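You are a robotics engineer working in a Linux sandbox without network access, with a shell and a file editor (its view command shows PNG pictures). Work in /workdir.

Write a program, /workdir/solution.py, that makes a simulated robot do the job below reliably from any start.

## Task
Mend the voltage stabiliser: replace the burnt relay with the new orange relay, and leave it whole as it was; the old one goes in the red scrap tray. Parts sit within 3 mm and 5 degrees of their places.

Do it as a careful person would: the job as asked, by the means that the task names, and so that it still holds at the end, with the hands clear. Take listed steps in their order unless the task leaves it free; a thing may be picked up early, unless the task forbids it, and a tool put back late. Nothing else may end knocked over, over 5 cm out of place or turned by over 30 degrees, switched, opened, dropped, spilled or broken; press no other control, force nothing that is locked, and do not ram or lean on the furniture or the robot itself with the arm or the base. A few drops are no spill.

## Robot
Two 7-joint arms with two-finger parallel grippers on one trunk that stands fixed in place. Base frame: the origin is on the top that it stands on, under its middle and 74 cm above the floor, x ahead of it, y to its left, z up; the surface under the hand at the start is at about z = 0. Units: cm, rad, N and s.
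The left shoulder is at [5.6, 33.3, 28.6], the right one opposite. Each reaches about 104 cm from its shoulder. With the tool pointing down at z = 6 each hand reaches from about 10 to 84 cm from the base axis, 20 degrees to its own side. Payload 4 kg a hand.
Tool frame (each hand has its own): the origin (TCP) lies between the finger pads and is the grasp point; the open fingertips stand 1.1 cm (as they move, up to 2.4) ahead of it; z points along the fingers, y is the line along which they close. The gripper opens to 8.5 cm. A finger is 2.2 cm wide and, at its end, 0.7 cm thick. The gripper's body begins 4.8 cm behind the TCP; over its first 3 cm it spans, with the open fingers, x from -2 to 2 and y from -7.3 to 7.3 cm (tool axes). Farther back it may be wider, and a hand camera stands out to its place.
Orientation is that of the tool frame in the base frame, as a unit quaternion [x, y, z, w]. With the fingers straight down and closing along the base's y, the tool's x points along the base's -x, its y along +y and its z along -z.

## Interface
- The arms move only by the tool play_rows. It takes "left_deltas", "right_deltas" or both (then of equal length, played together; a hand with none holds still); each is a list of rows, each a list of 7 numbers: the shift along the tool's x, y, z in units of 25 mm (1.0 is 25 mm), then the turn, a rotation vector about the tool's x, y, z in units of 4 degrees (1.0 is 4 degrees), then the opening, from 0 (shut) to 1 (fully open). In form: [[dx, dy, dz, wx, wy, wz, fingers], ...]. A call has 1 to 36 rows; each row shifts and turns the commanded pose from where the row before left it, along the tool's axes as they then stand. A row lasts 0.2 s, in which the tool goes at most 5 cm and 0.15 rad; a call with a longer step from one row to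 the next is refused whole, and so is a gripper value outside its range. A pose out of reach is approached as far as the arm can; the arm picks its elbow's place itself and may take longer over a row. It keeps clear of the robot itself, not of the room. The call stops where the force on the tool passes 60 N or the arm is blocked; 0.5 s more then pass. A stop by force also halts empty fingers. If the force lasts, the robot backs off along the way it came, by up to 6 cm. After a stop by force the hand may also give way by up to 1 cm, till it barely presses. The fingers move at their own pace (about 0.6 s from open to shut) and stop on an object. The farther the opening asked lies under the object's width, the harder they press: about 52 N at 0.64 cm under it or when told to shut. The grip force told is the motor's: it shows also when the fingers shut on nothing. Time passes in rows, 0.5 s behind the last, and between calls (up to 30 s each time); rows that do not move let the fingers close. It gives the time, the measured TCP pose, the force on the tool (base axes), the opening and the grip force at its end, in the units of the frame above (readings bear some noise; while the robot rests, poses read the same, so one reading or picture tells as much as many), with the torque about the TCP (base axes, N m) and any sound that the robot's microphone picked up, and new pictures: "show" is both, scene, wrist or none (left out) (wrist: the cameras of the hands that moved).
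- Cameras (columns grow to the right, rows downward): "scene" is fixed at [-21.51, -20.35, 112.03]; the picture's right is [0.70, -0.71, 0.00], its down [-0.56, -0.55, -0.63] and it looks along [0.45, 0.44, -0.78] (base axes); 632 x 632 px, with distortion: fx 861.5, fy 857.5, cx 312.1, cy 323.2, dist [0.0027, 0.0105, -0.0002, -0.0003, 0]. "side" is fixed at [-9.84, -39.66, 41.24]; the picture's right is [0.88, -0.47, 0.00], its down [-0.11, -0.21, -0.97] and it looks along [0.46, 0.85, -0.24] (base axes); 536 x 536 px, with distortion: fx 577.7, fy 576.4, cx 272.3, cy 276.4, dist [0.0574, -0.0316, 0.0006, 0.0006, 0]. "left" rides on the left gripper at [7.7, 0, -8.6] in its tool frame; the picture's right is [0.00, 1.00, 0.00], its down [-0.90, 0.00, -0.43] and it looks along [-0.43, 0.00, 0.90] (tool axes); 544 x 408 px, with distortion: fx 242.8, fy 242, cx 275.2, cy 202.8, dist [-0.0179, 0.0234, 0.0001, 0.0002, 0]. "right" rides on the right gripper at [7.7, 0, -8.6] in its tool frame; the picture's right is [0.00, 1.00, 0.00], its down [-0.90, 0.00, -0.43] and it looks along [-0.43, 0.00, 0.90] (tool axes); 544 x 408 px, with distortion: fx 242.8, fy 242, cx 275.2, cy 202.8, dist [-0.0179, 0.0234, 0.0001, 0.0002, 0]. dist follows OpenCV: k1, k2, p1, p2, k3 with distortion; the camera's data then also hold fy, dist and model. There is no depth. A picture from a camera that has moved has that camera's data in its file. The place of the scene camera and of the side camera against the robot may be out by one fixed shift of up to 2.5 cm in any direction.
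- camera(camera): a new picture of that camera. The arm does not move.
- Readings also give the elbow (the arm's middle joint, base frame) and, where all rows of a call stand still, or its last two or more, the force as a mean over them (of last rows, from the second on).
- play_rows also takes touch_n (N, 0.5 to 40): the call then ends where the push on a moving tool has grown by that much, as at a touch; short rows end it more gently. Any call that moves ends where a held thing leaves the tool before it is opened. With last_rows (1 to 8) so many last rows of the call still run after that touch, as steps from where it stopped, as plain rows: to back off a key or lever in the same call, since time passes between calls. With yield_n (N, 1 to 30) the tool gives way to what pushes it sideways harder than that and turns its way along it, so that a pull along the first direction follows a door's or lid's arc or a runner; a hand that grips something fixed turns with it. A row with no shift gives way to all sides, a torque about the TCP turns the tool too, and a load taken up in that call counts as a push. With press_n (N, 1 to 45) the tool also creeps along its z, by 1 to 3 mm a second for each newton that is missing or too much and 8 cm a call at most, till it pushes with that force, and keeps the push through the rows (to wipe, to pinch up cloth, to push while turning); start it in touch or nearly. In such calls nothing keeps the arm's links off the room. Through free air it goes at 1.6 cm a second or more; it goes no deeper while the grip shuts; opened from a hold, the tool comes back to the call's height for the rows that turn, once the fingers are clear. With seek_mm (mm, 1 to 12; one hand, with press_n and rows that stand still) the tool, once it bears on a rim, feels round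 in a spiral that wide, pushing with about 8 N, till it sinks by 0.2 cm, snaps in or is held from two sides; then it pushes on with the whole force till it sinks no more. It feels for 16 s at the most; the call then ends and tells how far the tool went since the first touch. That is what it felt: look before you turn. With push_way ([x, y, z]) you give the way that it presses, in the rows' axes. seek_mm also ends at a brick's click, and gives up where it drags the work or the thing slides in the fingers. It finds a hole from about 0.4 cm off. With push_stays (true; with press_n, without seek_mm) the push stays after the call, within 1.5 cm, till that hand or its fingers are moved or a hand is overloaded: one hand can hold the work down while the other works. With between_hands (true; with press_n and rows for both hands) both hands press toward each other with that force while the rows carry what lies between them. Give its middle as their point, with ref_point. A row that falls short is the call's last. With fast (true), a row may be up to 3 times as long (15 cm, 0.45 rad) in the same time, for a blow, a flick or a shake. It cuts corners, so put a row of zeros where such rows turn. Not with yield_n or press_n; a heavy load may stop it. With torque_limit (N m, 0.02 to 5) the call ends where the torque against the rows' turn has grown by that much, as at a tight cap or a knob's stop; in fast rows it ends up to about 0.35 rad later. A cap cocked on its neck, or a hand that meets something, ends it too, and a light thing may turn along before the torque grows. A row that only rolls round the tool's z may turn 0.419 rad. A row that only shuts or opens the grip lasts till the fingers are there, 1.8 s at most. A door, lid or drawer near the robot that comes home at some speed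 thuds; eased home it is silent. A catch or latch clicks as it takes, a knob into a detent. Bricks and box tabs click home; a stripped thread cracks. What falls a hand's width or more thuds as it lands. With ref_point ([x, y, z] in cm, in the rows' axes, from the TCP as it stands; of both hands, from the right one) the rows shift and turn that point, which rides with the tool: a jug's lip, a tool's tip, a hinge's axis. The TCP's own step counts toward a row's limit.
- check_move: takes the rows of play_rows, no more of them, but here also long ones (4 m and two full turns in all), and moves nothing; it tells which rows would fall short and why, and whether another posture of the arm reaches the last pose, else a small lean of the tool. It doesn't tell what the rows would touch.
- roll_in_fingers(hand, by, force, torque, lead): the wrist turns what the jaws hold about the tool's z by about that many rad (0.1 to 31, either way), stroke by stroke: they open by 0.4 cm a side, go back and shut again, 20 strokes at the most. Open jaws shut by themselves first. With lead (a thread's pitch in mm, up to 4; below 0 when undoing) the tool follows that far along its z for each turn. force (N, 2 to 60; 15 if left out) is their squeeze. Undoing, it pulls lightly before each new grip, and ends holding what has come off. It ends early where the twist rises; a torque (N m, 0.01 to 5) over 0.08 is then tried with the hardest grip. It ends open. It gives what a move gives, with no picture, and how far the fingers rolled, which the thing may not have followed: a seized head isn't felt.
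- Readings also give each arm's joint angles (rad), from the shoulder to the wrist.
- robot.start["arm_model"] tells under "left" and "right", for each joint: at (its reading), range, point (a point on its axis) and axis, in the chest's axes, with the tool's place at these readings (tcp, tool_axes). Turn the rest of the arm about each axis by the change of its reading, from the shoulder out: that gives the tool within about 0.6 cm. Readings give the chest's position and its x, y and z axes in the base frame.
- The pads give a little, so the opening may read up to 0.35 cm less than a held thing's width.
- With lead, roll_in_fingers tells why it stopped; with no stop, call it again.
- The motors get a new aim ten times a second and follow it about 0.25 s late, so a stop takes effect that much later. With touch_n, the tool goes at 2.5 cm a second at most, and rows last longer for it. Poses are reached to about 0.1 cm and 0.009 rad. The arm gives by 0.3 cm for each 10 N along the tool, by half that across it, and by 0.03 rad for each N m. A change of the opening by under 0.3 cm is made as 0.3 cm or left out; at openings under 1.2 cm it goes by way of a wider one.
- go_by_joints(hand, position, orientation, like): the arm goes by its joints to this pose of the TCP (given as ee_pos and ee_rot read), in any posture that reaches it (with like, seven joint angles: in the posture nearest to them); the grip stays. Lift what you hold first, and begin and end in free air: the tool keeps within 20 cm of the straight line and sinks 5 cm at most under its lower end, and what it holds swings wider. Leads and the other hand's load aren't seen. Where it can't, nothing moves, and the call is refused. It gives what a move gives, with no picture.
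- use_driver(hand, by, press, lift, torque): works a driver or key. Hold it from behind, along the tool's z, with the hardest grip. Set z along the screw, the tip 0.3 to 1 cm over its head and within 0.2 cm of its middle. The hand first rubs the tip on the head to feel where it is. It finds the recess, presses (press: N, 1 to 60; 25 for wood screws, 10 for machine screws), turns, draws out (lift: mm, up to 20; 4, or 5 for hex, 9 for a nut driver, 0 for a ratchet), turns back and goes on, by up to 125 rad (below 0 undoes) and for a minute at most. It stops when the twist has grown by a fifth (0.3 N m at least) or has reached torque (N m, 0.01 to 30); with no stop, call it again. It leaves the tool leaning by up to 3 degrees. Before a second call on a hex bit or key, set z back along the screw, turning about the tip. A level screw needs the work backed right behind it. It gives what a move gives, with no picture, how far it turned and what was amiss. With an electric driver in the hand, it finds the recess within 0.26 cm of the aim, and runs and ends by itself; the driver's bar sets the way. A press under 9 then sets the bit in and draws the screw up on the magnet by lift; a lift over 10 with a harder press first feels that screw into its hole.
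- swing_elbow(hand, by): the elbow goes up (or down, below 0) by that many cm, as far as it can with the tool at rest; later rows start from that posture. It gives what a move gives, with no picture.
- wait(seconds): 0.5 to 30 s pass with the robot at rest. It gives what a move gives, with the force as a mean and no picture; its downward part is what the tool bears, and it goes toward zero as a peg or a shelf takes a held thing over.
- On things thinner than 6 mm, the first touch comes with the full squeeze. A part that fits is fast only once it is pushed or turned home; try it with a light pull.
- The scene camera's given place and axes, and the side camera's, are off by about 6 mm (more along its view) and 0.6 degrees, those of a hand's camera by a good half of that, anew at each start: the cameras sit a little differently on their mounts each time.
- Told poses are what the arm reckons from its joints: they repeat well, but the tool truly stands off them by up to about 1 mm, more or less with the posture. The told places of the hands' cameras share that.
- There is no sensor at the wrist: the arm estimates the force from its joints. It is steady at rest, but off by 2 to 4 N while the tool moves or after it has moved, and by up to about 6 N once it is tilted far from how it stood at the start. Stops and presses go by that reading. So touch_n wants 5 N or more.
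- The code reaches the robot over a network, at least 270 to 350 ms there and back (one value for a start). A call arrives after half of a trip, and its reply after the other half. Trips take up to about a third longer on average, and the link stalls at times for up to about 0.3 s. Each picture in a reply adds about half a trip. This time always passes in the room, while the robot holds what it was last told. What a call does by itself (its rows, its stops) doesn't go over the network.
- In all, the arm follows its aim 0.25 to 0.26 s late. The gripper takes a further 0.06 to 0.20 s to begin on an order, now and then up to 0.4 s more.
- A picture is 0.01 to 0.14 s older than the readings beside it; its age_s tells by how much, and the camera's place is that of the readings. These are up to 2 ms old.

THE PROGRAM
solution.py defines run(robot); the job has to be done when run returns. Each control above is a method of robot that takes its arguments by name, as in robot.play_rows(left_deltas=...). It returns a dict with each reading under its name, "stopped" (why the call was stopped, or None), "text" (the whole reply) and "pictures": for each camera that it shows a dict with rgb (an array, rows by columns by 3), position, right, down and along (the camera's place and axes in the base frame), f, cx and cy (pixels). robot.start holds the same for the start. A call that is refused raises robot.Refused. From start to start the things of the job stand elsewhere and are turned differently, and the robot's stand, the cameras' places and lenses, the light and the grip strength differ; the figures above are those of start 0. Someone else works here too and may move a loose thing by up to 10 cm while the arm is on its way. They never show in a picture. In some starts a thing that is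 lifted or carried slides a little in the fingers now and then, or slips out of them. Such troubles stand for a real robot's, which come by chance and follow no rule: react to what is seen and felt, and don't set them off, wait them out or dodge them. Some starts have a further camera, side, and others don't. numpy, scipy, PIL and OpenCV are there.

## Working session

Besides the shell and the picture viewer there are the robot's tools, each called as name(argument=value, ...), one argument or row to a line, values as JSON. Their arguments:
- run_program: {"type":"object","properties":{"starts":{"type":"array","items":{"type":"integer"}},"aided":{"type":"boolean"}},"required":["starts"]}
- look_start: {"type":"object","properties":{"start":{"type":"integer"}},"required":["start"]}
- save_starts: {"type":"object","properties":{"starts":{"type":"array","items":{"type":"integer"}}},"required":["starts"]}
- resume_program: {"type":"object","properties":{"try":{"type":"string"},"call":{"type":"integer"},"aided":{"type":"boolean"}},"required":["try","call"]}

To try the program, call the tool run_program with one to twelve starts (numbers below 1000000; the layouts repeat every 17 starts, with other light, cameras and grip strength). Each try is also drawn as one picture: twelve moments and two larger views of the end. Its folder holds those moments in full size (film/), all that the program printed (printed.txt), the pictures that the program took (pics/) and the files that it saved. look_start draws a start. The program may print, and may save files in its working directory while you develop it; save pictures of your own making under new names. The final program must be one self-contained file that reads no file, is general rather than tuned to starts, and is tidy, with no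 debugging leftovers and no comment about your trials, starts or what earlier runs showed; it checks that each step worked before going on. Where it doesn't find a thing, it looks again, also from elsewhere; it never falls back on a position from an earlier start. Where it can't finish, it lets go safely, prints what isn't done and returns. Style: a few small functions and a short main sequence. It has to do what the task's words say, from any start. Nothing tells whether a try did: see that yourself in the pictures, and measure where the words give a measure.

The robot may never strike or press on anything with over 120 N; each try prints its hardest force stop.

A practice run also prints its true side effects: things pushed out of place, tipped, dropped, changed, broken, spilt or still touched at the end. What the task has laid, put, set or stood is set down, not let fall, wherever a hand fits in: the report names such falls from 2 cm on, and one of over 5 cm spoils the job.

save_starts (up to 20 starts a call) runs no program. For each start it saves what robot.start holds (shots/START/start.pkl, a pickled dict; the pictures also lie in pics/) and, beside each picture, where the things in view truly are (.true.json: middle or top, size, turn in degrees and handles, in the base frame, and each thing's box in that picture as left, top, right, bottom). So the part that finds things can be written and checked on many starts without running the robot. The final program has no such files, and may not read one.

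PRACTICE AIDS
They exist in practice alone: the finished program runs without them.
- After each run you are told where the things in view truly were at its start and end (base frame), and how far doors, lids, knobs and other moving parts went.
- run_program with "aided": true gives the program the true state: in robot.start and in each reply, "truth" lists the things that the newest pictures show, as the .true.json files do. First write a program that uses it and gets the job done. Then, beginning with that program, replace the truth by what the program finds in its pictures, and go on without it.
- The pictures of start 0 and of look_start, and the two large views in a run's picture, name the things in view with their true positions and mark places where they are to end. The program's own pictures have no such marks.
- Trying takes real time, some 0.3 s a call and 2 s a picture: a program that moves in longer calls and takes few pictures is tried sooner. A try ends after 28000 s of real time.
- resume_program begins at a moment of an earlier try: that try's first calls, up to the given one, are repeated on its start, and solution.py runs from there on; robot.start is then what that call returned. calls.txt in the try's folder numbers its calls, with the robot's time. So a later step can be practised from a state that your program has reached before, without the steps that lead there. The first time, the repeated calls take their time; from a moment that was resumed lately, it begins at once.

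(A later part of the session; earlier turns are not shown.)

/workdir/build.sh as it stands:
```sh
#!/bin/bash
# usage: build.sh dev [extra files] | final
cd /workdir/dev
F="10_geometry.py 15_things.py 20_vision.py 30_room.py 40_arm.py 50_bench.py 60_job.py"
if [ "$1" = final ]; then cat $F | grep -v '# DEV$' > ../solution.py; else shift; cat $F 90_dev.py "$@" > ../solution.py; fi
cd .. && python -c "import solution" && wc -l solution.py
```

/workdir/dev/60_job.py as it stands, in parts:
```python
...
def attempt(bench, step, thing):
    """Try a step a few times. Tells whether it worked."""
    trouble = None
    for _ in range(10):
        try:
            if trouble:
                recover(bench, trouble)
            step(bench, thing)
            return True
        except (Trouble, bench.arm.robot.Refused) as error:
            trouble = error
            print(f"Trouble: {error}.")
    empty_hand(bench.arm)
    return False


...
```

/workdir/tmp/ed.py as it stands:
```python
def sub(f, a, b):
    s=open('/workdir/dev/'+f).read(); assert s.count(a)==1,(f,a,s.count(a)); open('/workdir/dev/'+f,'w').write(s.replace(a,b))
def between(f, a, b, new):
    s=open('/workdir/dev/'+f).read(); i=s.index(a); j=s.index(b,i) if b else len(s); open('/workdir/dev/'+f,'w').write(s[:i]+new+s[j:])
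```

run_program(
  starts=[73,74,75,76,77,78,79,80,115,82,83,84],
)

```text
start 73: the program ran to its end; ended at 484 s after 165 calls; force stops 0; side effects: none; picture: runs/055_start73/film.png
truly, at the start (base frame, cm): voltage stabiliser middle [20.6, 31.1, 3.9], turned -86.0 degrees; orange relay middle [20.2, 36.1, 9.1], turned 94.0 degrees; orange relay middle [20.9, 26.1, 9.1], turned 94.0 degrees; orange relay middle [16.2, 6.8, 1.2], turned -61.0 degrees; clear cover middle [20.6, 31.1, 10.8], turned -86.0 degrees; burnt relay middle [20.6, 31.1, 9.1], turned 94.0 degrees; red scrap tray top [28.3, 50.0, 0.4], turned 90.0 degrees; orange pack cover middle [46.3, -5.5, 6.6], turned -90.0 degrees; leaflet middle [54.5, 27.9, 13.3], turned -102.0 degrees; cell holder middle [36.3, -5.5, 0.9], turned -90.0 degrees; relay block middle [26.8, 14.0, 0.8], turned -90.0 degrees; red scrap tray middle [28.3, 50.0, 1.5], turned -90.0 degrees; cell holder middle [26.8, -5.5, 0.9], turned -90.0 degrees; yellow banana plug middle [40.7, 68.2, 0.6], turned 90.0 degrees; black thumb nut middle [43.3, -17.5, 0.8], turned 90.0 degrees; blue spacer middle [37.3, -17.5, 1.5], turned 90.0 degrees
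truly, at the end (base frame, cm): voltage stabiliser middle [20.6, 31.1, 3.9], turned -86.0 degrees; orange relay middle [20.2, 36.1, 9.1], turned 94.0 degrees; orange relay middle [20.9, 26.1, 9.1], turned 94.0 degrees; orange relay middle [20.6, 31.1, 9.1], turned 94.0 degrees; clear cover middle [20.6, 31.1, 10.8], turned -86.0 degrees; burnt relay middle [28.2, 50.1, 2.6], turned 150.0 degrees; red scrap tray top [28.3, 50.0, 0.4], turned 90.0 degrees; relay block middle [26.8, 14.0, 0.8], turned -90.0 degrees; teal cell middle [31.6, -40.0, 3.8], turned 80.0 degrees; teal cell middle [31.6, -44.2, 3.8], turned 10.0 degrees; teal cell middle [31.6, -35.8, 3.8], turned -60.0 degrees; teal cell middle [27.0, -40.0, 3.8], turned 90.0 degrees; teal cell middle [27.0, -35.8, 3.8], turned 160.0 degrees; red scrap tray middle [28.3, 50.0, 1.5], turned -90.0 degrees; cell block middle [29.3, -40.0, 1.2], turned -90.0 degrees; green contact board middle [41.0, -40.0, 2.1], turned -90.0 degrees
The stabiliser is mended.

start 74: the program ran to its end; ended at 504 s after 190 calls; force stops 0; side effects: none; picture: runs/055_start74/film.png
truly, at the start (base frame, cm): voltage stabiliser middle [20.0, 14.4, 3.9], turned -92.0 degrees; orange relay middle [20.1, 19.4, 9.1], turned 88.0 degrees; orange relay middle [19.8, 9.4, 9.1], turned 88.0 degrees; orange relay middle [33.2, 1.0, 1.2], turned -55.0 degrees; clear cover middle [20.0, 14.4, 10.8], turned -92.0 degrees; burnt relay middle [20.0, 14.4, 9.1], turned 88.0 degrees; red scrap tray top [23.3, 35.0, 0.4], turned 90.0 degrees; leaflet middle [49.4, 11.2, 13.3], turned -96.0 degrees; orange pack cover middle [41.3, -20.5, 6.6], turned -90.0 degrees; relay block middle [21.8, -1.0, 0.8], turned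 -90.0 degrees; cell holder middle [31.3, -20.5, 0.9], turned -90.0 degrees; yellow banana plug middle [35.7, 53.2, 0.6], turned 90.0 degrees; cell holder middle [21.8, -20.5, 0.9], turned -90.0 degrees; yellow banana plug middle [35.7, 58.4, 0.6], turned 90.0 degrees; black banana plug middle [35.7, 65.2, 0.6], turned 90.0 degrees; yellow banana lead middle [23.4, 55.8, 0.3]
truly, at the end (base frame, cm): voltage stabiliser middle [20.0, 14.4, 3.9], turned -92.0 degrees; orange relay middle [20.1, 19.4, 9.1], turned 88.0 degrees; orange relay middle [19.8, 9.4, 9.1], turned 88.0 degrees; orange relay middle [20.0, 14.4, 9.1], turned 88.0 degrees; clear cover middle [20.0, 14.4, 10.8], turned -92.0 degrees; burnt relay middle [23.2, 35.2, 2.6], turned -150.0 degrees; red scrap tray top [23.3, 35.0, 0.4], turned 90.0 degrees; relay block middle [21.8, -1.0, 0.8], turned -90.0 degrees; red scrap tray middle [23.3, 35.0, 1.5], turned -90.0 degrees; teal cell middle [26.6, -50.8, 3.8], turned -60.0 degrees; leaflet middle [49.4, 11.2, 13.3], turned -96.0 degrees; blue spacer middle [32.3, -37.5, 1.5], turned 90.0 degrees; teal cell middle [22.0, -50.8, 3.8], turned 160.0 degrees; teal cell middle [26.6, -55.0, 3.8], turned 80.0 degrees; fuse block middle [34.8, -43.7, 0.7], turned -90.0 degrees; black thumb nut middle [38.3, -38.0, 0.8], turned 90.0 degrees
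Trouble: the new relay is not where it was.
The stabiliser is mended.

start 75: the program ran to its end; ended at 710 s after 264 calls; force stops 0; side effects: none; picture: runs/055_start75/film.png
truly, at the start (base frame, cm): voltage stabiliser middle [14.7, 15.6, 3.9], turned -79.0 degrees; orange relay middle [13.7, 20.5, 9.1], turned 101.0 degrees; orange relay middle [15.6, 10.7, 9.1], turned 101.0 degrees; orange relay middle [35.4, 28.1, 1.2], turned -99.0 degrees; clear cover middle [14.7, 15.6, 10.8], turned -79.0 degrees; burnt relay middle [14.7, 15.6, 9.1], turned 101.0 degrees; red scrap tray top [23.3, 35.0, 0.4], turned 90.0 degrees; leaflet middle [51.6, 19.0, 13.3], turned -86.0 degrees; yellow banana plug middle [35.7, 53.2, 0.6], turned 90.0 degrees; yellow banana plug middle [35.7, 58.4, 0.6], turned 90.0 degrees; relay block middle [21.8, -1.0, 0.8], turned -90.0 degrees; orange pack cover middle [41.3, -20.5, 6.6], turned -90.0 degrees; black banana plug middle [35.7, 65.2, 0.6], turned 90.0 degrees; yellow banana lead middle [23.5, 55.8, 0.3]; red scrap tray middle [23.3, 35.0, 1.5], turned -90.0 degrees; black banana plug middle [35.7, 70.4, 0.6], turned 90.0 degrees
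truly, at the end (base frame, cm): voltage stabiliser middle [14.7, 15.6, 3.9], turned -79.0 degrees; orange relay middle [13.7, 20.5, 9.1], turned 101.0 degrees; orange relay middle [15.6, 10.7, 9.1], turned 101.0 degrees; orange relay middle [14.6, 15.6, 9.1], turned 101.0 degrees; clear cover middle [14.7, 15.6, 10.8], turned -79.0 degrees; burnt relay middle [23.0, 35.0, 2.6], turned 150.0 degrees; red scrap tray top [23.3, 35.0, 0.4], turned 90.0 degrees; relay block middle [21.8, -1.0, 0.8], turned -90.0 degrees; teal cell middle [26.6, -50.8, 3.8], turned -60.0 degrees; red scrap tray middle [23.3, 35.0, 1.5], turned -90.0 degrees; blue spacer middle [32.3, -37.5, 1.5], turned 90.0 degrees; teal cell middle [22.0, -50.8, 3.8], turned 160.0 degrees; teal cell middle [26.6, -55.0, 3.8], turned 80.0 degrees; fuse block middle [34.8, -43.7, 0.7], turned -90.0 degrees; black thumb nut middle [38.3, -38.0, 0.8], turned 90.0 degrees; blue spacer middle [32.3, -32.5, 1.5], turned 90.0 degrees
Trouble: the new relay has left the fingers.
Trouble: the new relay has moved.
Trouble: the new relay has left the fingers.
The stabiliser is mended.

start 76: the program ran to its end; ended at 385 s after 136 calls; force stops 0; side effects: none; picture: runs/055_start76/film.png
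truly, at the start (base frame, cm): voltage stabiliser middle [22.1, 35.3, 3.9], turned -96.0 degrees; orange relay middle [22.6, 40.3, 9.1], turned 84.0 degrees; orange relay middle [21.6, 30.3, 9.1], turned 84.0 degrees; orange relay middle [29.9, 21.2, 1.2], turned -10.0 degrees; clear cover middle [22.1, 35.3, 10.8], turned -96.0 degrees; burnt relay middle [22.1, 35.3, 9.1], turned 84.0 degrees; red scrap tray top [23.3, 55.0, 0.4], turned 90.0 degrees; orange pack cover middle [41.3, -0.5, 6.6], turned -90.0 degrees; cell holder middle [31.3, -0.5, 0.9], turned -90.0 degrees; black thumb nut middle [38.3, -12.5, 0.8], turned 90.0 degrees; blue spacer middle [32.3, -12.5, 1.5], turned 90.0 degrees; cell holder middle [21.8, -0.5, 0.9], turned -90.0 degrees; leaflet middle [58.2, -17.5, 13.3], turned -90.0 degrees; blue spacer middle [32.3, -17.5, 1.5], turned 90.0 degrees; black thumb nut middle [38.3, -18.0, 0.8], turned 90.0 degrees; leaflet middle [50.5, 36.0, 13.3], turned -81.0 degrees
truly, at the end (base frame, cm): voltage stabiliser middle [22.1, 35.3, 3.9], turned -96.0 degrees; orange relay middle [22.6, 40.3, 9.1], turned 84.0 degrees; orange relay middle [21.6, 30.3, 9.1], turned 84.0 degrees; orange relay middle [22.1, 35.3, 9.1], turned 84.0 degrees; clear cover middle [22.1, 35.3, 10.8], turned -96.0 degrees; burnt relay middle [23.3, 55.0, 2.6], turned -30.0 degrees; red scrap tray top [23.3, 55.0, 0.4], turned 90.0 degrees; relay block middle [21.8, 19.0, 0.8], turned -90.0 degrees; red scrap tray middle [23.3, 55.0, 1.5], turned -90.0 degrees; teal cell middle [26.6, -39.2, 3.8], turned 10.0 degrees; leaflet middle [50.5, 36.0, 13.3], turned -81.0 degrees; teal cell middle [26.6, -35.0, 3.8], turned 80.0 degrees; teal cell middle [26.6, -30.8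, 3.8], turned -60.0 degrees; teal cell middle [22.0, -35.0, 3.8], turned 90.0 degrees; green contact board middle [36.0, -35.0, 2.1], turned -90.0 degrees; teal cell middle [22.0, -30.8, 3.8], turned 160.0 degrees
The stabiliser is mended.

start 77: the program ran to its end; ended at 358 s after 132 calls; force stops 0; side effects: none; picture: runs/055_start77/film.png
truly, at the start (base frame, cm): voltage stabiliser middle [27.6, 36.4, 3.9], turned -57.0 degrees; orange relay middle [24.8, 40.5, 9.1], turned 123.0 degrees; orange relay middle [30.3, 32.2, 9.1], turned 123.0 degrees; orange relay middle [29.2, 19.2, 1.2], turned -16.0 degrees; clear cover middle [27.6, 36.4, 10.8], turned -57.0 degrees; burnt relay middle [27.6, 36.4, 9.1], turned 123.0 degrees; red scrap tray top [23.3, 55.0, 0.4], turned 90.0 degrees; orange pack cover middle [41.3, -0.5, 6.6], turned -90.0 degrees; leaflet middle [53.2, 36.0, 13.3], turned -87.0 degrees; leaflet middle [58.2, -17.5, 13.3], turned -90.0 degrees; cell holder middle [31.3, -0.5, 0.9], turned -90.0 degrees; black thumb nut middle [38.3, -12.5, 0.8], turned 90.0 degrees; blue spacer middle [32.3, -12.5, 1.5], turned 90.0 degrees; black thumb nut middle [38.3, -18.0, 0.8], turned 90.0 degrees; blue spacer middle [32.3, -17.5, 1.5], turned 90.0 degrees; red scrap tray middle [23.3, 55.0, 1.5], turned -90.0 degrees
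truly, at the end (base frame, cm): voltage stabiliser middle [27.6, 36.4, 3.9], turned -57.0 degrees; orange relay middle [24.8, 40.5, 9.1], turned 123.0 degrees; orange relay middle [30.3, 32.2, 9.1], turned 123.0 degrees; orange relay middle [27.6, 36.4, 9.1], turned 123.0 degrees; clear cover middle [27.6, 36.4, 10.8], turned -57.0 degrees; burnt relay middle [23.4, 55.3, 2.6], turned 120.0 degrees; red scrap tray top [23.3, 55.0, 0.4], turned 90.0 degrees; leaflet middle [53.2, 36.0, 13.3], turned -87.0 degrees; relay block middle [21.8, 19.0, 0.8], turned -90.0 degrees; teal cell middle [26.6, -39.2, 3.8], turned 10.0 degrees; red scrap tray middle [23.3, 55.0, 1.5], turned -90.0 degrees; teal cell middle [26.6, -35.0, 3.8], turned 80.0 degrees; teal cell middle [26.6, -30.8, 3.8], turned -60.0 degrees; teal cell middle [22.0, -35.0, 3.8], turned 90.0 degrees; green contact board middle [36.0, -35.0, 2.1], turned -90.0 degrees; teal cell middle [22.0, -30.8, 3.8], turned 160.0 degrees
The stabiliser is mended.

start 78: the program ran to its end; ended at 1328 s after 472 calls; force stops 0; side effects: none; picture: runs/055_start78/film.png
truly, at the start (base frame, cm): voltage stabiliser middle [34.9, 22.7, 3.9], turned -94.0 degrees; orange relay middle [35.3, 27.6, 9.1], turned 86.0 degrees; orange relay middle [34.6, 17.7, 9.1], turned 86.0 degrees; orange relay middle [34.2, -0.4, 1.2], turned -86.0 degrees; clear cover middle [34.9, 22.7, 10.8], turned -94.0 degrees; burnt relay middle [34.9, 22.7, 9.1], turned 86.0 degrees; red scrap tray top [28.3, 40.0, 0.4], turned 90.0 degrees; relay block middle [26.8, 4.0, 0.8], turned -90.0 degrees; orange pack cover middle [46.3, -15.5, 6.6], turned -90.0 degrees; leaflet middle [57.7, 24.4, 13.3], turned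 -86.0 degrees; red scrap tray middle [28.3, 40.0, 1.5], turned -90.0 degrees; cell holder middle [36.3, -15.5, 0.9], turned -90.0 degrees; cell holder middle [26.8, -15.5, 0.9], turned -90.0 degrees
truly, at the end (base frame, cm): voltage stabiliser middle [34.9, 22.7, 3.9], turned -94.0 degrees; orange relay middle [35.3, 27.6, 9.1], turned 86.0 degrees; orange relay middle [34.6, 17.7, 9.1], turned 86.0 degrees; orange relay middle [34.9, 22.7, 9.1], turned 86.0 degrees; clear cover middle [34.9, 22.7, 10.8], turned -94.0 degrees; burnt relay middle [28.1, 39.9, 2.6], turned 60.0 degrees; red scrap tray top [28.3, 40.0, 0.4], turned 90.0 degrees; leaflet middle [57.7, 24.4, 13.3], turned -86.0 degrees; teal cell middle [31.6, -45.8, 3.8], turned -60.0 degrees; red scrap tray middle [28.3, 40.0, 1.5], turned -90.0 degrees; teal cell middle [27.0, -45.8, 3.8], turned 160.0 degrees; teal cell middle [31.6, -50.0, 3.8], turned 80.0 degrees; relay block middle [26.5, 3.9, 0.8], turned -87.0 degrees; teal cell middle [27.0, -50.0, 3.8], turned 90.0 degrees; teal cell middle [31.6, -54.2, 3.8], turned 10.0 degrees; blue spacer middle [37.3, -32.5, 1.5], turned 90.0 degrees
Trouble: the new relay has left the fingers.
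Trouble: the new relay has left the fingers.
Trouble: the new relay has left the fingers.
Trouble: the new relay has left the fingers.
Trouble: the new relay has left the fingers.
Trouble: the new relay is not where it was.
Trouble: the new relay has left the fingers.
Trouble: the new relay did not go between the fingers.
Trouble: the cover has left the fingers.
The stabiliser is mended.

start 79: the program ran to its end; ended at 348 s after 134 calls; force stops 0; side effects: none; picture: runs/055_start79/film.png
truly, at the start (base frame, cm): voltage stabiliser middle [20.0, 27.8, 3.9], turned -98.0 degrees; orange relay middle [20.7, 32.7, 9.1], turned 82.0 degrees; orange relay middle [19.2, 22.8, 9.1], turned 82.0 degrees; orange relay middle [32.4, 17.5, 1.2], turned -2.0 degrees; clear cover middle [20.0, 27.8, 10.8], turned -98.0 degrees; burnt relay middle [20.0, 27.8, 9.1], turned 82.0 degrees; red scrap tray top [23.3, 45.0, 0.4], turned 90.0 degrees; orange pack cover middle [41.3, -10.5, 6.6], turned -90.0 degrees; leaflet middle [49.3, 26.4, 13.3], turned -97.0 degrees; red scrap tray middle [23.3, 45.0, 1.5], turned -90.0 degrees; cell holder middle [31.3, -10.5, 0.9], turned -90.0 degrees; leaflet middle [58.2, -27.5, 13.3], turned -90.0 degrees; black thumb nut middle [38.3, -22.5, 0.8], turned 90.0 degrees; relay block middle [21.8, 9.0, 0.8], turned -90.0 degrees; yellow banana plug middle [35.7, 63.2, 0.6], turned 90.0 degrees
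truly, at the end (base frame, cm): voltage stabiliser middle [20.0, 27.8, 3.9], turned -98.0 degrees; orange relay middle [20.7, 32.7, 9.1], turned 82.0 degrees; orange relay middle [19.2, 22.8, 9.1], turned 82.0 degrees; orange relay middle [20.0, 27.8, 9.1], turned 82.0 degrees; clear cover middle [20.0, 27.8, 10.8], turned -98.0 degrees; burnt relay middle [23.4, 45.0, 2.6], turned 180.0 degrees; red scrap tray top [23.3, 45.0, 0.4], turned 90.0 degrees; relay block middle [21.8, 9.0, 0.8], turned -90.0 degrees; teal cell middle [26.6, -40.8, 3.8], turned -60.0 degrees; teal cell middle [26.6, -45.0, 3.8], turned 80.0 degrees; red scrap tray middle [23.3, 45.0, 1.5], turned -90.0 degrees; teal cell middle [26.6, -49.2, 3.8], turned 10.0 degrees; teal cell middle [22.0, -40.8, 3.8], turned 160.0 degrees; teal cell middle [22.0, -45.0, 3.8], turned 90.0 degrees; leaflet middle [49.3, 26.4, 13.3], turned -97.0 degrees; green contact board middle [36.0, -45.0, 2.1], turned -90.0 degrees
The stabiliser is mended.

start 80: the program ran to its end; ended at 446 s after 155 calls; force stops 0; side effects: none; picture: runs/055_start80/film.png
truly, at the start (base frame, cm): voltage stabiliser middle [32.6, 36.1, 3.9], turned -65.0 degrees; orange relay middle [30.4, 40.6, 9.1], turned 115.0 degrees; orange relay middle [34.7, 31.5, 9.1], turned 115.0 degrees; orange relay middle [18.7, 26.1, 1.2], turned 119.0 degrees; clear cover middle [32.6, 36.1, 10.8], turned -65.0 degrees; burnt relay middle [32.6, 36.1, 9.1], turned 115.0 degrees; red scrap tray top [28.3, 55.0, 0.4], turned 90.0 degrees; orange pack cover middle [46.3, -0.5, 6.6], turned -90.0 degrees; leaflet middle [55.0, 30.2, 13.3], turned -93.0 degrees; cell holder middle [36.3, -0.5, 0.9], turned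 -90.0 degrees; black thumb nut middle [43.3, -12.5, 0.8], turned 90.0 degrees; leaflet middle [63.2, -17.5, 13.3], turned -90.0 degrees; red scrap tray middle [28.3, 55.0, 1.5], turned -90.0 degrees; blue spacer middle [37.3, -12.5, 1.5], turned 90.0 degrees; cell holder middle [26.8, -0.5, 0.9], turned -90.0 degrees; black thumb nut middle [43.3, -18.0, 0.8], turned 90.0 degrees
truly, at the end (base frame, cm): voltage stabiliser middle [32.6, 36.1, 3.9], turned -65.0 degrees; orange relay middle [30.4, 40.6, 9.1], turned 115.0 degrees; orange relay middle [34.7, 31.5, 9.1], turned 115.0 degrees; orange relay middle [32.6, 36.1, 9.1], turned 115.0 degrees; clear cover middle [32.6, 36.1, 10.8], turned -65.0 degrees; burnt relay middle [28.5, 55.1, 2.6], turned 120.0 degrees; red scrap tray top [28.3, 55.0, 0.4], turned 90.0 degrees; leaflet middle [55.0, 30.2, 13.3], turned -93.0 degrees; teal cell middle [31.6, -39.2, 3.8], turned 10.0 degrees; relay block middle [26.8, 19.0, 0.8], turned -90.0 degrees; teal cell middle [31.6, -35.0, 3.8], turned 80.0 degrees; red scrap tray middle [28.3, 55.0, 1.5], turned -90.0 degrees; teal cell middle [27.0, -35.0, 3.8], turned 90.0 degrees; teal cell middle [31.6, -30.8, 3.8], turned -60.0 degrees; teal cell middle [27.0, -30.8, 3.8], turned 160.0 degrees; cell block middle [29.3, -35.0, 1.2], turned -90.0 degrees
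The stabiliser is mended.

start 115: the program ran to its end; ended at 439 s after 157 calls; force stops 0; side effects: none; picture: runs/055_start115/film.png
truly, at the start (base frame, cm): voltage stabiliser middle [28.6, 27.0, 3.9], turned -72.0 degrees; orange relay middle [27.1, 31.8, 9.1], turned 108.0 degrees; orange relay middle [30.1, 22.3, 9.1], turned 108.0 degrees; orange relay middle [0.9, 21.4, 1.2], turned 159.0 degrees; clear cover middle [28.6, 27.0, 10.8], turned -72.0 degrees; burnt relay middle [28.6, 27.0, 9.1], turned 108.0 degrees; red scrap tray top [23.3, 45.0, 0.4], turned 90.0 degrees; orange pack cover middle [41.3, -10.5, 6.6], turned -90.0 degrees; leaflet middle [53.2, 25.0, 13.3], turned -93.0 degrees; cell holder middle [31.3, -10.5, 0.9], turned -90.0 degrees; leaflet middle [58.2, -27.5, 13.3], turned -90.0 degrees; relay block middle [21.8, 9.0, 0.8], turned -90.0 degrees; yellow banana plug middle [35.7, 63.2, 0.6], turned 90.0 degrees; red scrap tray middle [23.3, 45.0, 1.5], turned -90.0 degrees; black thumb nut middle [38.3, -22.5, 0.8], turned 90.0 degrees; cell holder middle [21.8, -10.5, 0.9], turned -90.0 degrees
truly, at the end (base frame, cm): voltage stabiliser middle [28.6, 27.0, 3.9], turned -72.0 degrees; orange relay middle [27.1, 31.8, 9.1], turned 108.0 degrees; orange relay middle [30.1, 22.3, 9.1], turned 108.0 degrees; orange relay middle [28.6, 27.0, 9.1], turned 108.0 degrees; clear cover middle [28.6, 27.0, 10.8], turned -72.0 degrees; burnt relay middle [23.3, 44.9, 2.6], turned 150.0 degrees; red scrap tray top [23.3, 45.0, 0.4], turned 90.0 degrees; leaflet middle [53.2, 25.0, 13.3], turned -93.0 degrees; teal cell middle [26.6, -40.8, 3.8], turned -60.0 degrees; red scrap tray middle [23.3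, 45.0, 1.5], turned -90.0 degrees; teal cell middle [26.6, -45.0, 3.8], turned 80.0 degrees; relay block middle [21.8, 9.0, 0.8], turned -90.0 degrees; teal cell middle [26.6, -49.2, 3.8], turned 10.0 degrees; teal cell middle [22.0, -40.8, 3.8], turned 160.0 degrees; teal cell middle [22.0, -45.0, 3.8], turned 90.0 degrees; green contact board middle [36.0, -45.0, 2.1], turned -90.0 degrees
The stabiliser is mended.

start 82: the program ran to its end; ended at 498 s after 171 calls; force stops 0; side effects: none; picture: runs/055_start82/film.png
truly, at the start (base frame, cm): voltage stabiliser middle [18.6, 20.0, 3.9], turned -92.0 degrees; orange relay middle [18.8, 25.0, 9.1], turned 88.0 degrees; orange relay middle [18.5, 15.0, 9.1], turned 88.0 degrees; orange relay middle [12.5, -1.9, 1.2], turned -81.0 degrees; clear cover middle [18.6, 20.0, 10.8], turned -92.0 degrees; burnt relay middle [18.6, 20.0, 9.1], turned 88.0 degrees; red scrap tray top [37.9, 31.0, 0.4], turned 4.0 degrees; orange pack cover middle [46.3, -15.5, 6.6], turned -90.0 degrees; yellow banana plug middle [40.7, 58.2, 0.6], turned 90.0 degrees; relay block middle [26.8, 4.0, 0.8], turned -90.0 degrees; red scrap tray middle [37.9, 31.0, 1.5], turned -176.0 degrees; leaflet middle [59.3, 23.3, 13.3], turned -100.0 degrees; yellow banana plug middle [40.7, 63.4, 0.6], turned 90.0 degrees; cell holder middle [36.3, -15.5, 0.9], turned -90.0 degrees; cell holder middle [26.8, -15.5, 0.9], turned -90.0 degrees; yellow banana lead middle [28.5, 60.8, 0.3]
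truly, at the end (base frame, cm): voltage stabiliser middle [18.6, 20.0, 3.9], turned -92.0 degrees; orange relay middle [18.8, 25.0, 9.1], turned 88.0 degrees; orange relay middle [18.5, 15.0, 9.1], turned 88.0 degrees; orange relay middle [18.6, 20.0, 9.1], turned 88.0 degrees; clear cover middle [18.6, 20.0, 10.8], turned -92.0 degrees; burnt relay middle [37.9, 30.8, 2.6], turned 154.0 degrees; red scrap tray top [37.9, 31.0, 0.4], turned 4.0 degrees; relay block middle [26.8, 4.0, 0.8], turned -90.0 degrees; teal cell middle [31.6, -45.8, 3.8], turned -60.0 degrees; teal cell middle [27.0, -45.8, 3.8], turned 160.0 degrees; teal cell middle [31.6, -50.0, 3.8], turned 80.0 degrees; teal cell middle [27.0, -50.0, 3.8], turned 90.0 degrees; teal cell middle [31.6, -54.2, 3.8], turned 10.0 degrees; red scrap tray middle [37.9, 31.0, 1.5], turned -176.0 degrees; blue spacer middle [37.3, -32.5, 1.5], turned 90.0 degrees; cell block middle [29.3, -50.0, 1.2], turned -90.0 degrees
Trouble: the cover has left the fingers.
The stabiliser is mended.

start 83: the program ran to its end; ended at 408 s after 148 calls; force stops 0; side effects: none; picture: runs/055_start83/film.png
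truly, at the start (base frame, cm): voltage stabiliser middle [22.5, 19.8, 3.9], turned -83.0 degrees; orange relay middle [21.9, 24.7, 9.1], turned 97.0 degrees; orange relay middle [23.1, 14.8, 9.1], turned 97.0 degrees; orange relay middle [10.8, 12.1, 1.2], turned -31.0 degrees; clear cover middle [22.5, 19.8, 10.8], turned -83.0 degrees; burnt relay middle [22.5, 19.8, 9.1], turned 97.0 degrees; red scrap tray top [28.3, 40.0, 0.4], turned 90.0 degrees; leaflet middle [54.5, 14.0, 13.3], turned -93.0 degrees; orange pack cover middle [46.3, -15.5, 6.6], turned -90.0 degrees; relay block middle [26.8, 4.0, 0.8], turned -90.0 degrees; cell holder middle [36.3, -15.5, 0.9], turned -90.0 degrees; cell holder middle [26.8, -15.5, 0.9], turned -90.0 degrees; red scrap tray middle [28.3, 40.0, 1.5], turned -90.0 degrees; yellow banana plug middle [40.7, 58.2, 0.6], turned 90.0 degrees
truly, at the end (base frame, cm): voltage stabiliser middle [22.5, 19.8, 3.9], turned -83.0 degrees; orange relay middle [21.9, 24.7, 9.1], turned 97.0 degrees; orange relay middle [23.1, 14.8, 9.1], turned 97.0 degrees; orange relay middle [22.5, 19.8, 9.1], turned 97.0 degrees; clear cover middle [22.5, 19.8, 10.8], turned -83.0 degrees; burnt relay middle [28.2, 40.0, 2.6], turned 150.0 degrees; red scrap tray top [28.3, 40.0, 0.4], turned 90.0 degrees; relay block middle [26.8, 4.0, 0.8], turned -90.0 degrees; teal cell middle [31.6, -45.8, 3.8], turned -60.0 degrees; teal cell middle [27.0, -45.8, 3.8], turned 160.0 degrees; teal cell middle [31.6, -50.0, 3.8], turned 80.0 degrees; teal cell middle [27.0, -50.0, 3.8], turned 90.0 degrees; red scrap tray middle [28.3, 40.0, 1.5], turned -90.0 degrees; teal cell middle [31.6, -54.2, 3.8], turned 10.0 degrees; blue spacer middle [37.3,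 -32.5, 1.5], turned 90.0 degrees; cell block middle [29.3, -50.0, 1.2], turned -90.0 degrees
The stabiliser is mended.

start 84: the program ran to its end; ended at 678 s after 229 calls; force stops 0; side effects: none; picture: runs/055_start84/film.png
truly, at the start (base frame, cm): voltage stabiliser middle [28.6, 28.2, 3.9], turned -85.0 degrees; orange relay middle [28.1, 33.2, 9.1], turned 95.0 degrees; orange relay middle [29.0, 23.3, 9.1], turned 95.0 degrees; orange relay middle [40.3, 19.5, 1.2], turned -108.0 degrees; clear cover middle [28.6, 28.2, 10.8], turned -85.0 degrees; burnt relay middle [28.6, 28.2, 9.1], turned 95.0 degrees; red scrap tray top [28.3, 45.0, 0.4], turned 90.0 degrees; orange pack cover middle [46.3, -10.5, 6.6], turned -90.0 degrees; cell holder middle [36.3, -10.5, 0.9], turned -90.0 degrees; relay block middle [26.8, 9.0, 0.8], turned -90.0 degrees; cell holder middle [26.8, -10.5, 0.9], turned -90.0 degrees; leaflet middle [54.9, 24.1, 13.3], turned -89.0 degrees; blue spacer middle [37.3, -22.5, 1.5], turned 90.0 degrees; black thumb nut middle [43.3, -22.5, 0.8], turned 90.0 degrees; blue spacer middle [37.3, -27.5, 1.5], turned 90.0 degrees; red scrap tray middle [28.3, 45.0, 1.5], turned -90.0 degrees
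truly, at the end (base frame, cm): voltage stabiliser middle [28.6, 28.2, 3.9], turned -85.0 degrees; orange relay middle [28.1, 33.2, 9.1], turned 95.0 degrees; orange relay middle [29.0, 23.3, 9.1], turned 95.0 degrees; orange relay middle [28.6, 28.2, 9.1], turned 95.0 degrees; clear cover middle [28.6, 28.2, 10.8], turned -85.0 degrees; burnt relay middle [28.4, 45.1, 2.6], turned 120.0 degrees; red scrap tray top [28.3, 45.0, 0.4], turned 90.0 degrees; red scrap tray middle [28.3, 45.0, 1.5], turned -90.0 degrees; leaflet middle [54.9, 24.1, 13.3], turned -89.0 degrees; teal cell middle [31.6, -40.8, 3.8], turned -60.0 degrees; teal cell middle [31.6, -45.0, 3.8], turned 80.0 degrees; teal cell middle [27.0, -40.8, 3.8], turned 160.0 degrees; teal cell middle [27.0, -45.0, 3.8], turned 90.0 degrees; relay block middle [26.7, 9.0, 0.8], turned -90.0 degrees; teal cell middle [31.6, -49.2, 3.8], turned 10.0 degrees; cell block middle [29.3, -45.0, 1.2], turned -90.0 degrees
Trouble: the new relay has left the fingers.
Trouble: the new relay has moved.
The stabiliser is mended.
```

```bash
cd /workdir && cmp solution.py old/final_055.py && cmp solution.py runs/055_start78/solution.py && echo same; wc -l solution.py; ls runs/055_start78/pics/*left.png | wc -l
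```

```text
same
1110 solution.py
106
```

View /workdir/runs/055_start78/film.png

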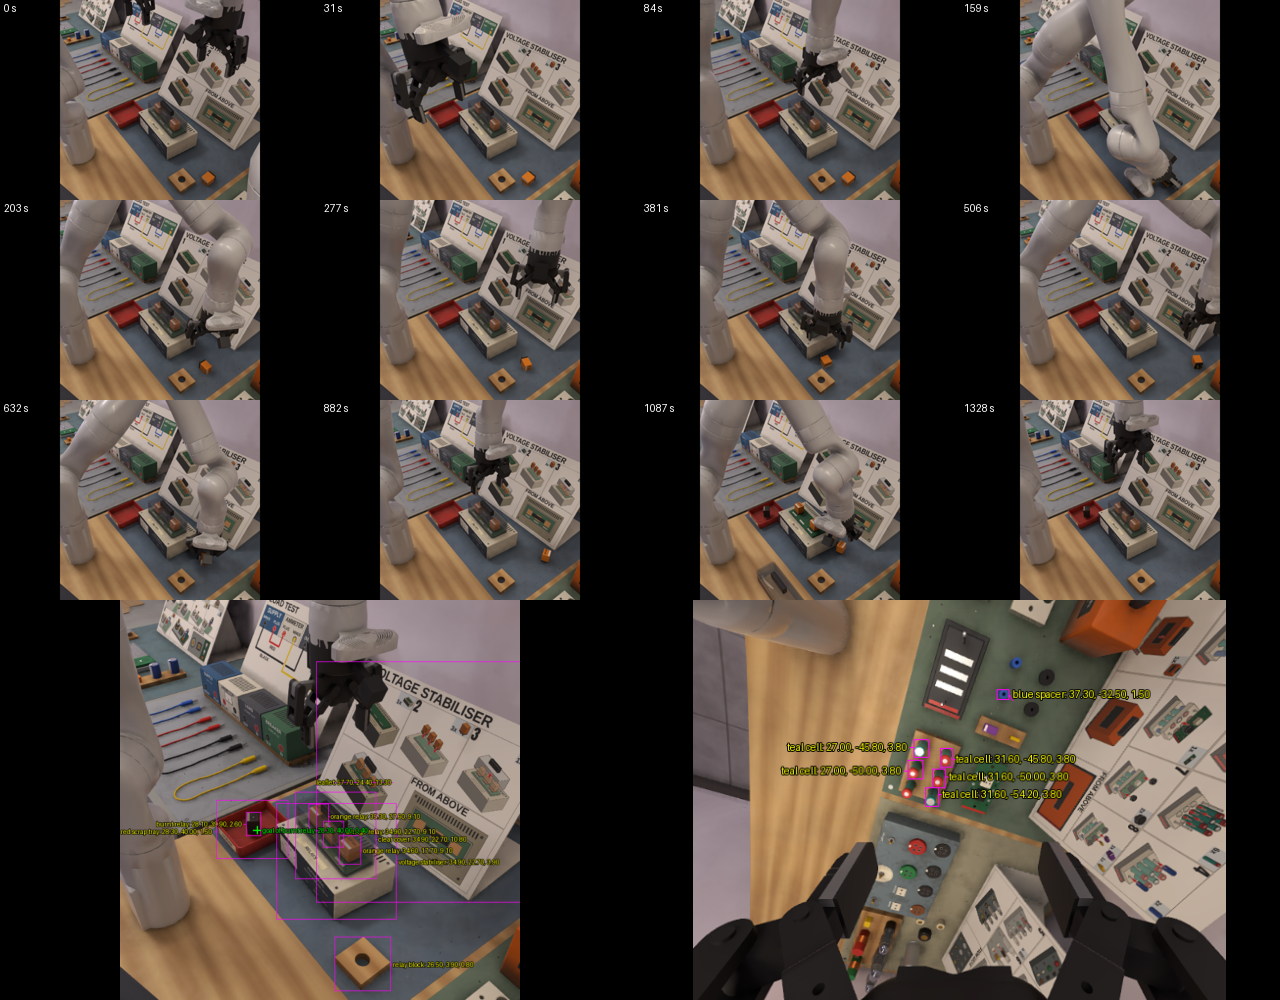

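```bash
cd /workdir && PYTHONPATH=tmp python - <<'EOF'
from ed import *
sub('60_job.py', '''    """Try a step a few times. Tells whether it worked."""
    trouble = None
    for _ in range(10):
''', '''    """Try a step again after each trouble, up to a limit. Tells whether it worked."""
    trouble = None
    for _ in range(20):
''')
EOF
./build.sh final && diff solution.py old/final_055.py; grep -n "DEV\| log(\|report(\|open(" solution.py; cp solution.py old/final_056.py
```

```text
1110 solution.py
1079c1079
<     """Try a step again after each trouble, up to a limit. Tells whether it worked."""
---
>     """Try a step a few times. Tells whether it worked."""
1081c1081
<     for _ in range(20):
---
>     for _ in range(10):
```

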